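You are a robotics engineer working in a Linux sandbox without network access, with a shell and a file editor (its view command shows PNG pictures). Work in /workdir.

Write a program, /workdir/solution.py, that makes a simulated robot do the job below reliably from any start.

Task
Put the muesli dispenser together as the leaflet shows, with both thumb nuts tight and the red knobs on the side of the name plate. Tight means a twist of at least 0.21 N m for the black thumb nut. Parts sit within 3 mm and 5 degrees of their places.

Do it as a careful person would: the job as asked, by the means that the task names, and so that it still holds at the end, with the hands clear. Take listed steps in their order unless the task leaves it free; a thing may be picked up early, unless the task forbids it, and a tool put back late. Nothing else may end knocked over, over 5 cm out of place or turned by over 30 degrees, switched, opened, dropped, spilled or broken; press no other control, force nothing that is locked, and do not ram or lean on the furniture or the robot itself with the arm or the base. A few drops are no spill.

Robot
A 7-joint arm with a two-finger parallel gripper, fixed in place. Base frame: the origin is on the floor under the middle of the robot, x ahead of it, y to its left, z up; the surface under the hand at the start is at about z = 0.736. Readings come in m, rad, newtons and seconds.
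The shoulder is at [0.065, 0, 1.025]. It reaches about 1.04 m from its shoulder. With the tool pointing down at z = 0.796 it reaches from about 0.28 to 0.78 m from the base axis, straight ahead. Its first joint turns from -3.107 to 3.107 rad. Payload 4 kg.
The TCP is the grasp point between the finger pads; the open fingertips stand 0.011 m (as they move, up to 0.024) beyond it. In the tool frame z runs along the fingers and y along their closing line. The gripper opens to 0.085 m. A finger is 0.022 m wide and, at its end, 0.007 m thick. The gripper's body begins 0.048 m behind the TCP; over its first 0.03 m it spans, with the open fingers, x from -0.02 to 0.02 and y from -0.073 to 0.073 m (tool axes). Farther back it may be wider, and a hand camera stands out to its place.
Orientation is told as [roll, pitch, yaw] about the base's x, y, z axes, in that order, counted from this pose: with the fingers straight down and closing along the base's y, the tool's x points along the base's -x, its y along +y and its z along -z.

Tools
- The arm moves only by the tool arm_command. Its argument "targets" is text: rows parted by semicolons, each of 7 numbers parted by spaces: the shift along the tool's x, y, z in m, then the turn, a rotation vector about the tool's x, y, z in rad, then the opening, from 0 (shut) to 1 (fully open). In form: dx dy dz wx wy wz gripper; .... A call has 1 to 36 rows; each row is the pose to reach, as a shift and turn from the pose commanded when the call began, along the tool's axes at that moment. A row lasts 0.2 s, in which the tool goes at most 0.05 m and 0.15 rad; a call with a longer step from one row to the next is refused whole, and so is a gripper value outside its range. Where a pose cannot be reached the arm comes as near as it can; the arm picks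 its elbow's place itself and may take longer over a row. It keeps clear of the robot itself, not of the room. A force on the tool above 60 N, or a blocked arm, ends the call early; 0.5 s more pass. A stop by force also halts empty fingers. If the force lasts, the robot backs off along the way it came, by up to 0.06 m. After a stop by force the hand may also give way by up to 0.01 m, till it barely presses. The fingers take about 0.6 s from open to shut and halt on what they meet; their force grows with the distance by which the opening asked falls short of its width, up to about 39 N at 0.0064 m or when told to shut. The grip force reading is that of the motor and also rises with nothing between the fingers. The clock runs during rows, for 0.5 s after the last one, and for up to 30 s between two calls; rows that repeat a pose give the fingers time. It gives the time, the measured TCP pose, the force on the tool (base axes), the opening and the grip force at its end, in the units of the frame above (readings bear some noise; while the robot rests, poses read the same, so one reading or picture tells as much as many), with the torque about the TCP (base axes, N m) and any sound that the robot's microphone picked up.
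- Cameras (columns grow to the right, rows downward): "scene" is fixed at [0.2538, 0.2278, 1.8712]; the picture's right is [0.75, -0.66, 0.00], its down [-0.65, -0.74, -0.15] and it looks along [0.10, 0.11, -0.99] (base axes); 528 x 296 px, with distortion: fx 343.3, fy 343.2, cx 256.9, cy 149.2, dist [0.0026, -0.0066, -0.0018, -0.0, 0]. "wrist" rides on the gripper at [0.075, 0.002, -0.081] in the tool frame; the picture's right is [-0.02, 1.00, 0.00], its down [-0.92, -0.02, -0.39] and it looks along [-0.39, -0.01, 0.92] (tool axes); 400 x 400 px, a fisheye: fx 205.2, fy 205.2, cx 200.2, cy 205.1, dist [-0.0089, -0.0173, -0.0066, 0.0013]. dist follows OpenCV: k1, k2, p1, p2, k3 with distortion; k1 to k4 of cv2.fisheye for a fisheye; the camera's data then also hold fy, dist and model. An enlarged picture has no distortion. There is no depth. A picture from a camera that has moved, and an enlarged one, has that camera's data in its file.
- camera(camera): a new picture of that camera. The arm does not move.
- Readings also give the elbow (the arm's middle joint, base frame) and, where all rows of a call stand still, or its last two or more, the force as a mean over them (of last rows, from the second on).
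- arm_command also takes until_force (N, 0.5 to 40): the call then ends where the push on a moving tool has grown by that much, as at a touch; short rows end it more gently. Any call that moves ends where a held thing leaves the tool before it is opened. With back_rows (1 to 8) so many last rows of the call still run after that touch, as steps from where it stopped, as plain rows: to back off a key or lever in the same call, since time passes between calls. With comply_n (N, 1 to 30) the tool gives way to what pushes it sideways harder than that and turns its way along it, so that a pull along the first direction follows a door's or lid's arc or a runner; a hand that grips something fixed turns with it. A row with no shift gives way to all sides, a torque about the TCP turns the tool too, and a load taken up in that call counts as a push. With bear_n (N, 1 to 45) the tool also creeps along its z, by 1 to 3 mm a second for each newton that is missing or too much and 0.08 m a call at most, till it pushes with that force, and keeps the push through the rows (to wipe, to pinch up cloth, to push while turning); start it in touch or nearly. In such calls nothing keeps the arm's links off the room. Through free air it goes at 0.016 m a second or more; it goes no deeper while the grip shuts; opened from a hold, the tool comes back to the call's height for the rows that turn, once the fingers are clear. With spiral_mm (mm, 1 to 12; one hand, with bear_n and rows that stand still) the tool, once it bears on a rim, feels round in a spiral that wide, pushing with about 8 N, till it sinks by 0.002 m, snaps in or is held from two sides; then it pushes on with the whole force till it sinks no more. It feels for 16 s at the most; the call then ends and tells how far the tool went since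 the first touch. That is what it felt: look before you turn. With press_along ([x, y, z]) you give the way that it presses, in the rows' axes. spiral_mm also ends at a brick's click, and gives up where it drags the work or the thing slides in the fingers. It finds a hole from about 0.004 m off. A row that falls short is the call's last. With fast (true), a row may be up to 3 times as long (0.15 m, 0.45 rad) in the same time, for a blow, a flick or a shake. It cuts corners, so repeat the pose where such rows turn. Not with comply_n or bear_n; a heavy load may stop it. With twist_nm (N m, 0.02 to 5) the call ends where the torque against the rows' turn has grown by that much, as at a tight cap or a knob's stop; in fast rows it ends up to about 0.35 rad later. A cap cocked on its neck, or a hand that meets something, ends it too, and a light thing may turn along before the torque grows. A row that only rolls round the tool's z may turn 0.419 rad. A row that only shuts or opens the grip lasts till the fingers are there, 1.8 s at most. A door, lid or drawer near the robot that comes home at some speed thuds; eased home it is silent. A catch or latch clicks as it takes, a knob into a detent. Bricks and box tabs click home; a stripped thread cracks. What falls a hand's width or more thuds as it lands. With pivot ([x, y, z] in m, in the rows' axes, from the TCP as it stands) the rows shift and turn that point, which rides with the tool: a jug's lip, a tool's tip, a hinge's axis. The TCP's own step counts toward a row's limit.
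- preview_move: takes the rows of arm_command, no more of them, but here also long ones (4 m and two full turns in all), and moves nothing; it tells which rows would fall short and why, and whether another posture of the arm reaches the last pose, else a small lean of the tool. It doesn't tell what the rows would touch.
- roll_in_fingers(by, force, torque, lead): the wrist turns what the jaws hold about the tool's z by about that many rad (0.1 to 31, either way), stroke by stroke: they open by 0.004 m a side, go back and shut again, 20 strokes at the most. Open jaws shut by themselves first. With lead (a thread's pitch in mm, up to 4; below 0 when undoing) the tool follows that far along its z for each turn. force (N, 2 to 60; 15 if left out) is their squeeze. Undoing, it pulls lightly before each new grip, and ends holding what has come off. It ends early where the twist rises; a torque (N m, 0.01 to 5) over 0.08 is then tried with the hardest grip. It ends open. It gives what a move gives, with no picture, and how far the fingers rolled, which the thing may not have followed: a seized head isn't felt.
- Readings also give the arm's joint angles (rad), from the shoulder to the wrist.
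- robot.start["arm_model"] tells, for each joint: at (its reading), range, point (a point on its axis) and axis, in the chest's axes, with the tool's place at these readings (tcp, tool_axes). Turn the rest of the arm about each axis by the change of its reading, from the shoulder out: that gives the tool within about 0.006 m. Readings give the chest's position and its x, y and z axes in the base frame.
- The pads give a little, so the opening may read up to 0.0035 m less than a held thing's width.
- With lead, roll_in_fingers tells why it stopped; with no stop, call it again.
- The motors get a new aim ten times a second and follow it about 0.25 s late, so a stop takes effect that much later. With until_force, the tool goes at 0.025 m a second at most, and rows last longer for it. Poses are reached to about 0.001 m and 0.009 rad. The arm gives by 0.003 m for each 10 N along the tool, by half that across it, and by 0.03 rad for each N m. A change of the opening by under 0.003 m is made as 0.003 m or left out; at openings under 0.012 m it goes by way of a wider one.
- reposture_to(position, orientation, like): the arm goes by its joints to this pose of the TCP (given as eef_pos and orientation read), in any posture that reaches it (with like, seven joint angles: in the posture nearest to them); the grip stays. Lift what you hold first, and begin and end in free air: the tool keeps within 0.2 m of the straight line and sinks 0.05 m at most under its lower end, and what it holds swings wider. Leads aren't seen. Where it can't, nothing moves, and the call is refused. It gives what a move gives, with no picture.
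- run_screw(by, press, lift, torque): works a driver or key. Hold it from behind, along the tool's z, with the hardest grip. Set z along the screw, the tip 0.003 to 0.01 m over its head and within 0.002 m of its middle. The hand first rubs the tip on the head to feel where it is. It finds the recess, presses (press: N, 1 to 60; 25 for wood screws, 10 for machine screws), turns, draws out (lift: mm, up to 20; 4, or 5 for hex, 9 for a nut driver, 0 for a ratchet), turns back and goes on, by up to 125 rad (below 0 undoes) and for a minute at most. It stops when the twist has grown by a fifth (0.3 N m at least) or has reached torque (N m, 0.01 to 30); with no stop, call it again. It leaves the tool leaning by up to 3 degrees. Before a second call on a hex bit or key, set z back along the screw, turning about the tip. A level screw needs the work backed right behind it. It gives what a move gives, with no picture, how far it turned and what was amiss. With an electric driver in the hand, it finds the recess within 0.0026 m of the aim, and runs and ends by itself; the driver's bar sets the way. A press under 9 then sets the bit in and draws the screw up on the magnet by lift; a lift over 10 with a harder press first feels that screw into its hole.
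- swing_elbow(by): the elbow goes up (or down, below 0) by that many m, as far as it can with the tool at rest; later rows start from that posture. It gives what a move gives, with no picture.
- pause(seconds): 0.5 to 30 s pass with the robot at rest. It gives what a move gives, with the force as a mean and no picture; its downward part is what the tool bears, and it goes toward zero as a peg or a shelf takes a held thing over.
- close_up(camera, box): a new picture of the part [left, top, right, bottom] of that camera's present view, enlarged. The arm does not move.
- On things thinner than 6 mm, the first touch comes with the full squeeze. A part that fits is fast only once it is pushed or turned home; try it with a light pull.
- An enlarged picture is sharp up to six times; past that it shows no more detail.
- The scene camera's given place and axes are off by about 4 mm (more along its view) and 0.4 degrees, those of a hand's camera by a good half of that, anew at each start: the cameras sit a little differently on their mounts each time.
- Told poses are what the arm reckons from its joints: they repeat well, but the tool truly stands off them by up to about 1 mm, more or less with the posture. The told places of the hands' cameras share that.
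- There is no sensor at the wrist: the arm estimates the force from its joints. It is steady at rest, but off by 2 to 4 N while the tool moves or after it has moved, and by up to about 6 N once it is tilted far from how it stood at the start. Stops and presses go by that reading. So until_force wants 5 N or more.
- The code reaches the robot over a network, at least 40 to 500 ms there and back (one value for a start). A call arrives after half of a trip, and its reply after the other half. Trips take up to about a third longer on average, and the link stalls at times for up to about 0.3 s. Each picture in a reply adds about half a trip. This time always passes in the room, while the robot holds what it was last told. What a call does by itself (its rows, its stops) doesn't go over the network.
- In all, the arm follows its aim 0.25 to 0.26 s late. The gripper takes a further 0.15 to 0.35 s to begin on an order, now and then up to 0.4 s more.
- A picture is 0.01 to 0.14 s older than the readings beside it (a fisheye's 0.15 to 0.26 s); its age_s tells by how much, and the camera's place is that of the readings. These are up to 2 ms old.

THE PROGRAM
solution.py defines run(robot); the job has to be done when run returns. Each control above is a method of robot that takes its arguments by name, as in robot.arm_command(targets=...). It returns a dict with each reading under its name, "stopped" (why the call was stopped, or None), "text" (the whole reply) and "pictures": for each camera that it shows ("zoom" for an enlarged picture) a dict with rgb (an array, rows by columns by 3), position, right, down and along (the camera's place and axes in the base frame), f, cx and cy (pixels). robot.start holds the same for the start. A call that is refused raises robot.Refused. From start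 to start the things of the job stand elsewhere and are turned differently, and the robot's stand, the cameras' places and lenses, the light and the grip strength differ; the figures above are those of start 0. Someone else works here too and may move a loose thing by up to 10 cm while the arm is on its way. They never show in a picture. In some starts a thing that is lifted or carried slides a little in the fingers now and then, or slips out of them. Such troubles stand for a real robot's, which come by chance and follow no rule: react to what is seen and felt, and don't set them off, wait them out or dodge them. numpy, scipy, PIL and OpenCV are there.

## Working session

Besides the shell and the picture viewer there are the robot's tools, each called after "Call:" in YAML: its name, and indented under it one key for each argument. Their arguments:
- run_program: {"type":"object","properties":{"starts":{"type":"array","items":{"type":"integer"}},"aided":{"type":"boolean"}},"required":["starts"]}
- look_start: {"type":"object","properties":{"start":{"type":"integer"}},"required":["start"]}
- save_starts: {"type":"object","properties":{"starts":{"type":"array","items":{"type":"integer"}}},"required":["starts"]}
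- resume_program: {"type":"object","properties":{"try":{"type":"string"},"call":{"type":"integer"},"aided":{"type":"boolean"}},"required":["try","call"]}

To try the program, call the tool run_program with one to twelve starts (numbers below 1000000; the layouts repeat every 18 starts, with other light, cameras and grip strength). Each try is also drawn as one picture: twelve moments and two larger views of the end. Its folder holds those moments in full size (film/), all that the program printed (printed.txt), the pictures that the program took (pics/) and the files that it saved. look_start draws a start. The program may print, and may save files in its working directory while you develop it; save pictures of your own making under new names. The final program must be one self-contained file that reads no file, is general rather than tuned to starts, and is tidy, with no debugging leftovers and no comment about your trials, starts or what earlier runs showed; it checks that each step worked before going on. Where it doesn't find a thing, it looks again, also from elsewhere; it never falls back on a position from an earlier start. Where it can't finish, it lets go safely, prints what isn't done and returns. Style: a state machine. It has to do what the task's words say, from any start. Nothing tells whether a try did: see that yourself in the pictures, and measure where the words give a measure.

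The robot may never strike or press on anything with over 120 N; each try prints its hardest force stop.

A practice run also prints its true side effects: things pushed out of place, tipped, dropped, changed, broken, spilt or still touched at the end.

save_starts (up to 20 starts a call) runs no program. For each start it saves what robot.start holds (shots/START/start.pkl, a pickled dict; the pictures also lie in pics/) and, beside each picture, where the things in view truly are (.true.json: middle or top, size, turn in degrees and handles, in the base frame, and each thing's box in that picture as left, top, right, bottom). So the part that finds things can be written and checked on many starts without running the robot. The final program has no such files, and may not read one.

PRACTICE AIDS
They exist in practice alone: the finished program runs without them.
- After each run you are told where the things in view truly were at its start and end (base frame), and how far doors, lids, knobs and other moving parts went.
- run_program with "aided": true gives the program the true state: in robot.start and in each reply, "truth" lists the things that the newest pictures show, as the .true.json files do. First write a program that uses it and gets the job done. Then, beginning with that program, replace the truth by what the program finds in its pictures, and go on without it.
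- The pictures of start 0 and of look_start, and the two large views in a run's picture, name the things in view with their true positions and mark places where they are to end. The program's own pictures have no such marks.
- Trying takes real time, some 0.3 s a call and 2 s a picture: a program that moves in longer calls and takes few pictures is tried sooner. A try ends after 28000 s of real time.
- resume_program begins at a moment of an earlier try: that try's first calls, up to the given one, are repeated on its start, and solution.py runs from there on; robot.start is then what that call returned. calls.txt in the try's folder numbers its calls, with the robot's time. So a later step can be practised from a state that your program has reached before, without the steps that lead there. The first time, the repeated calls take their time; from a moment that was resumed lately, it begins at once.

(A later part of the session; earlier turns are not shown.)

View /workdir/tmp/check331.png

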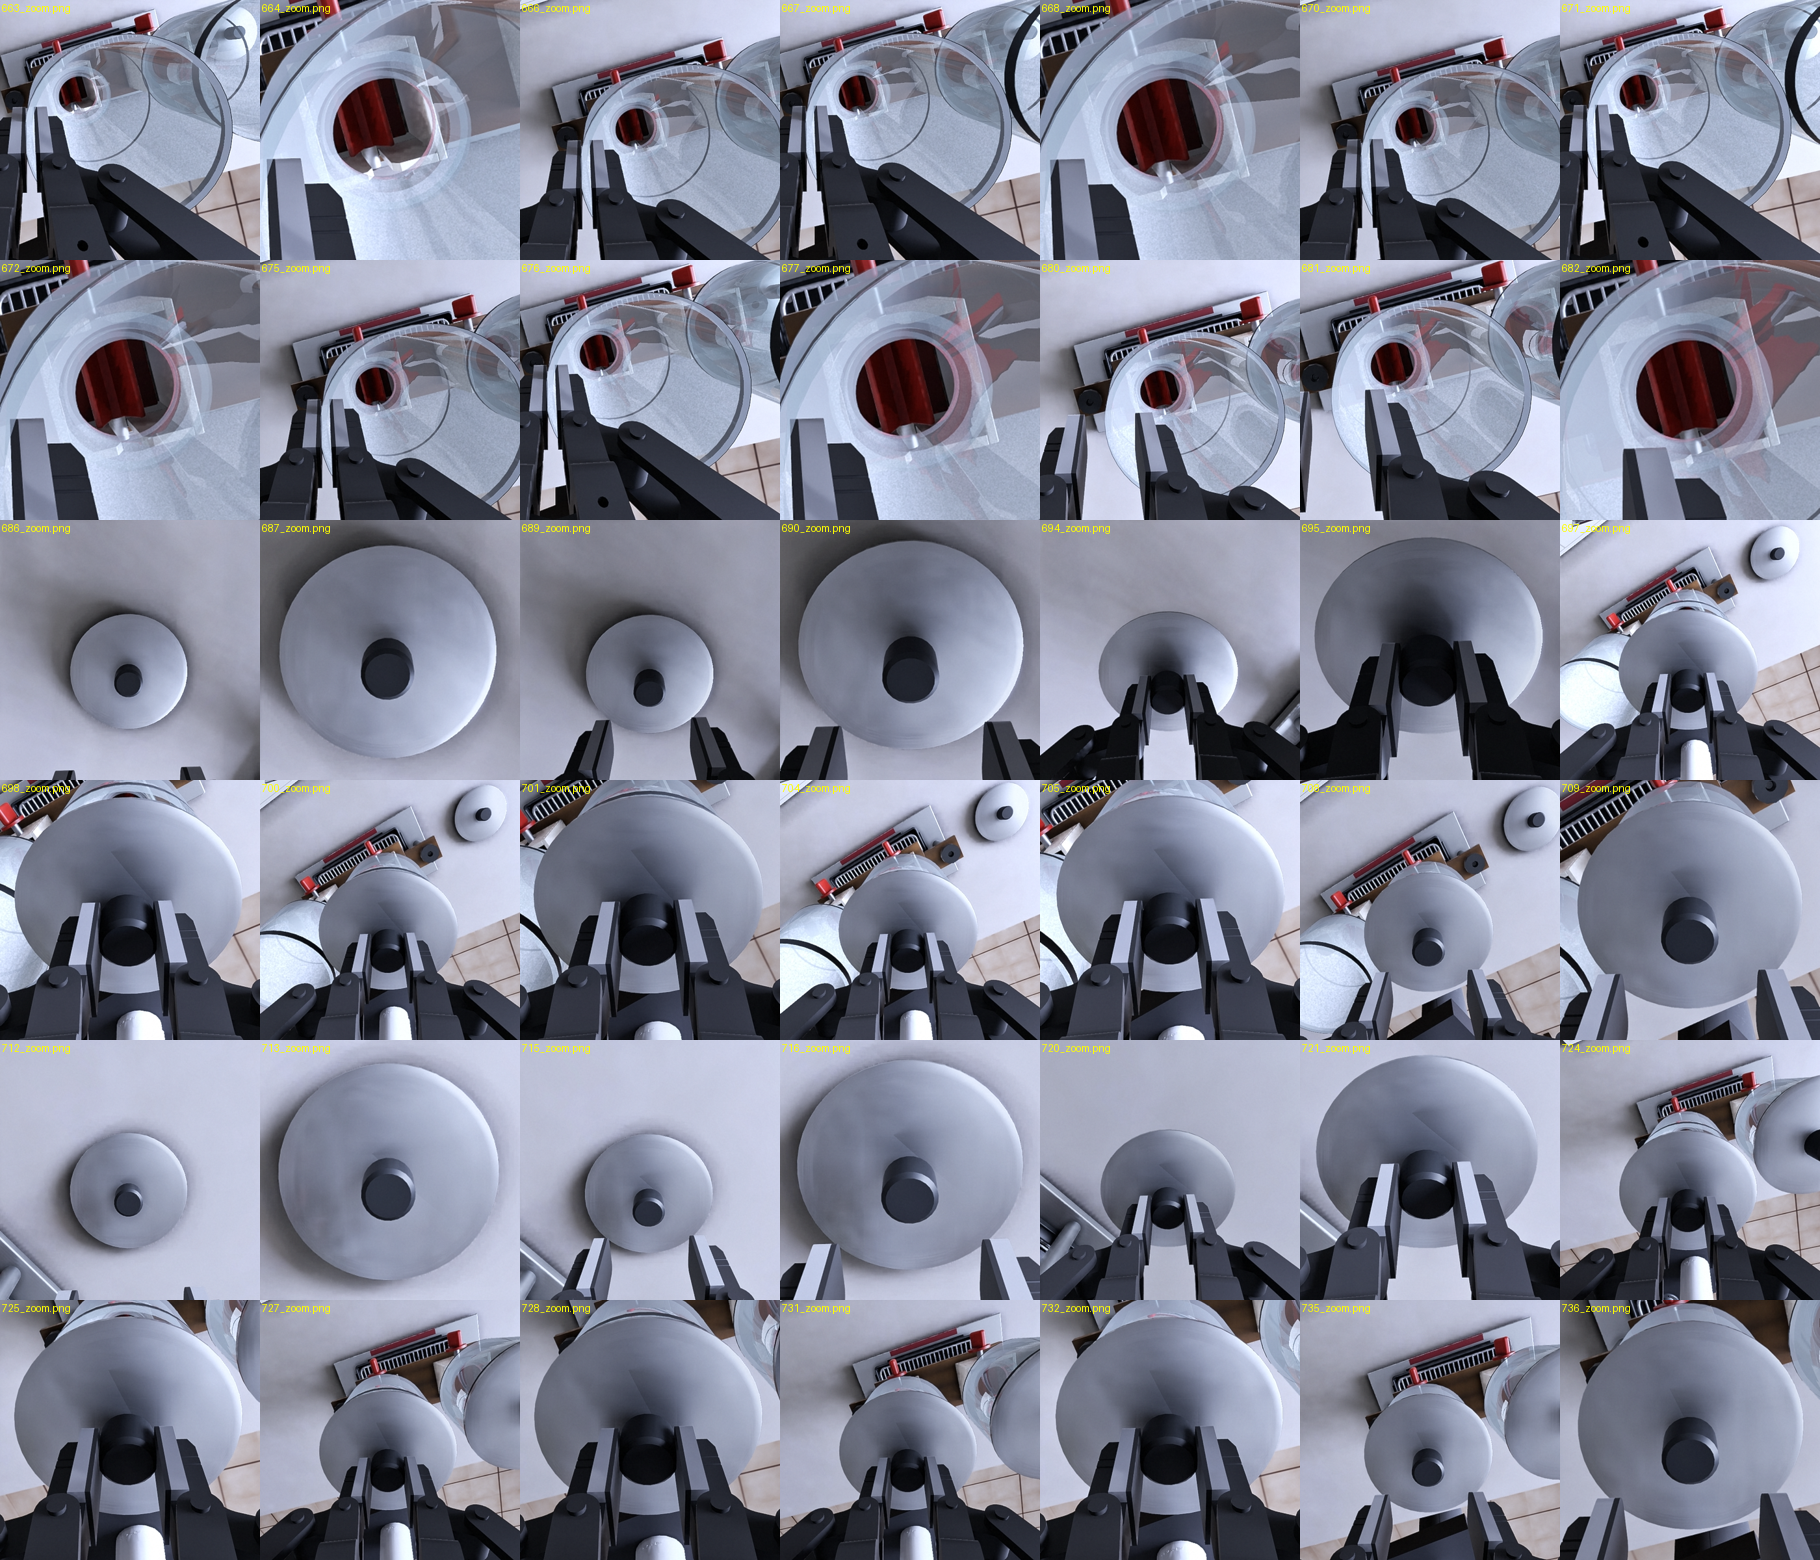

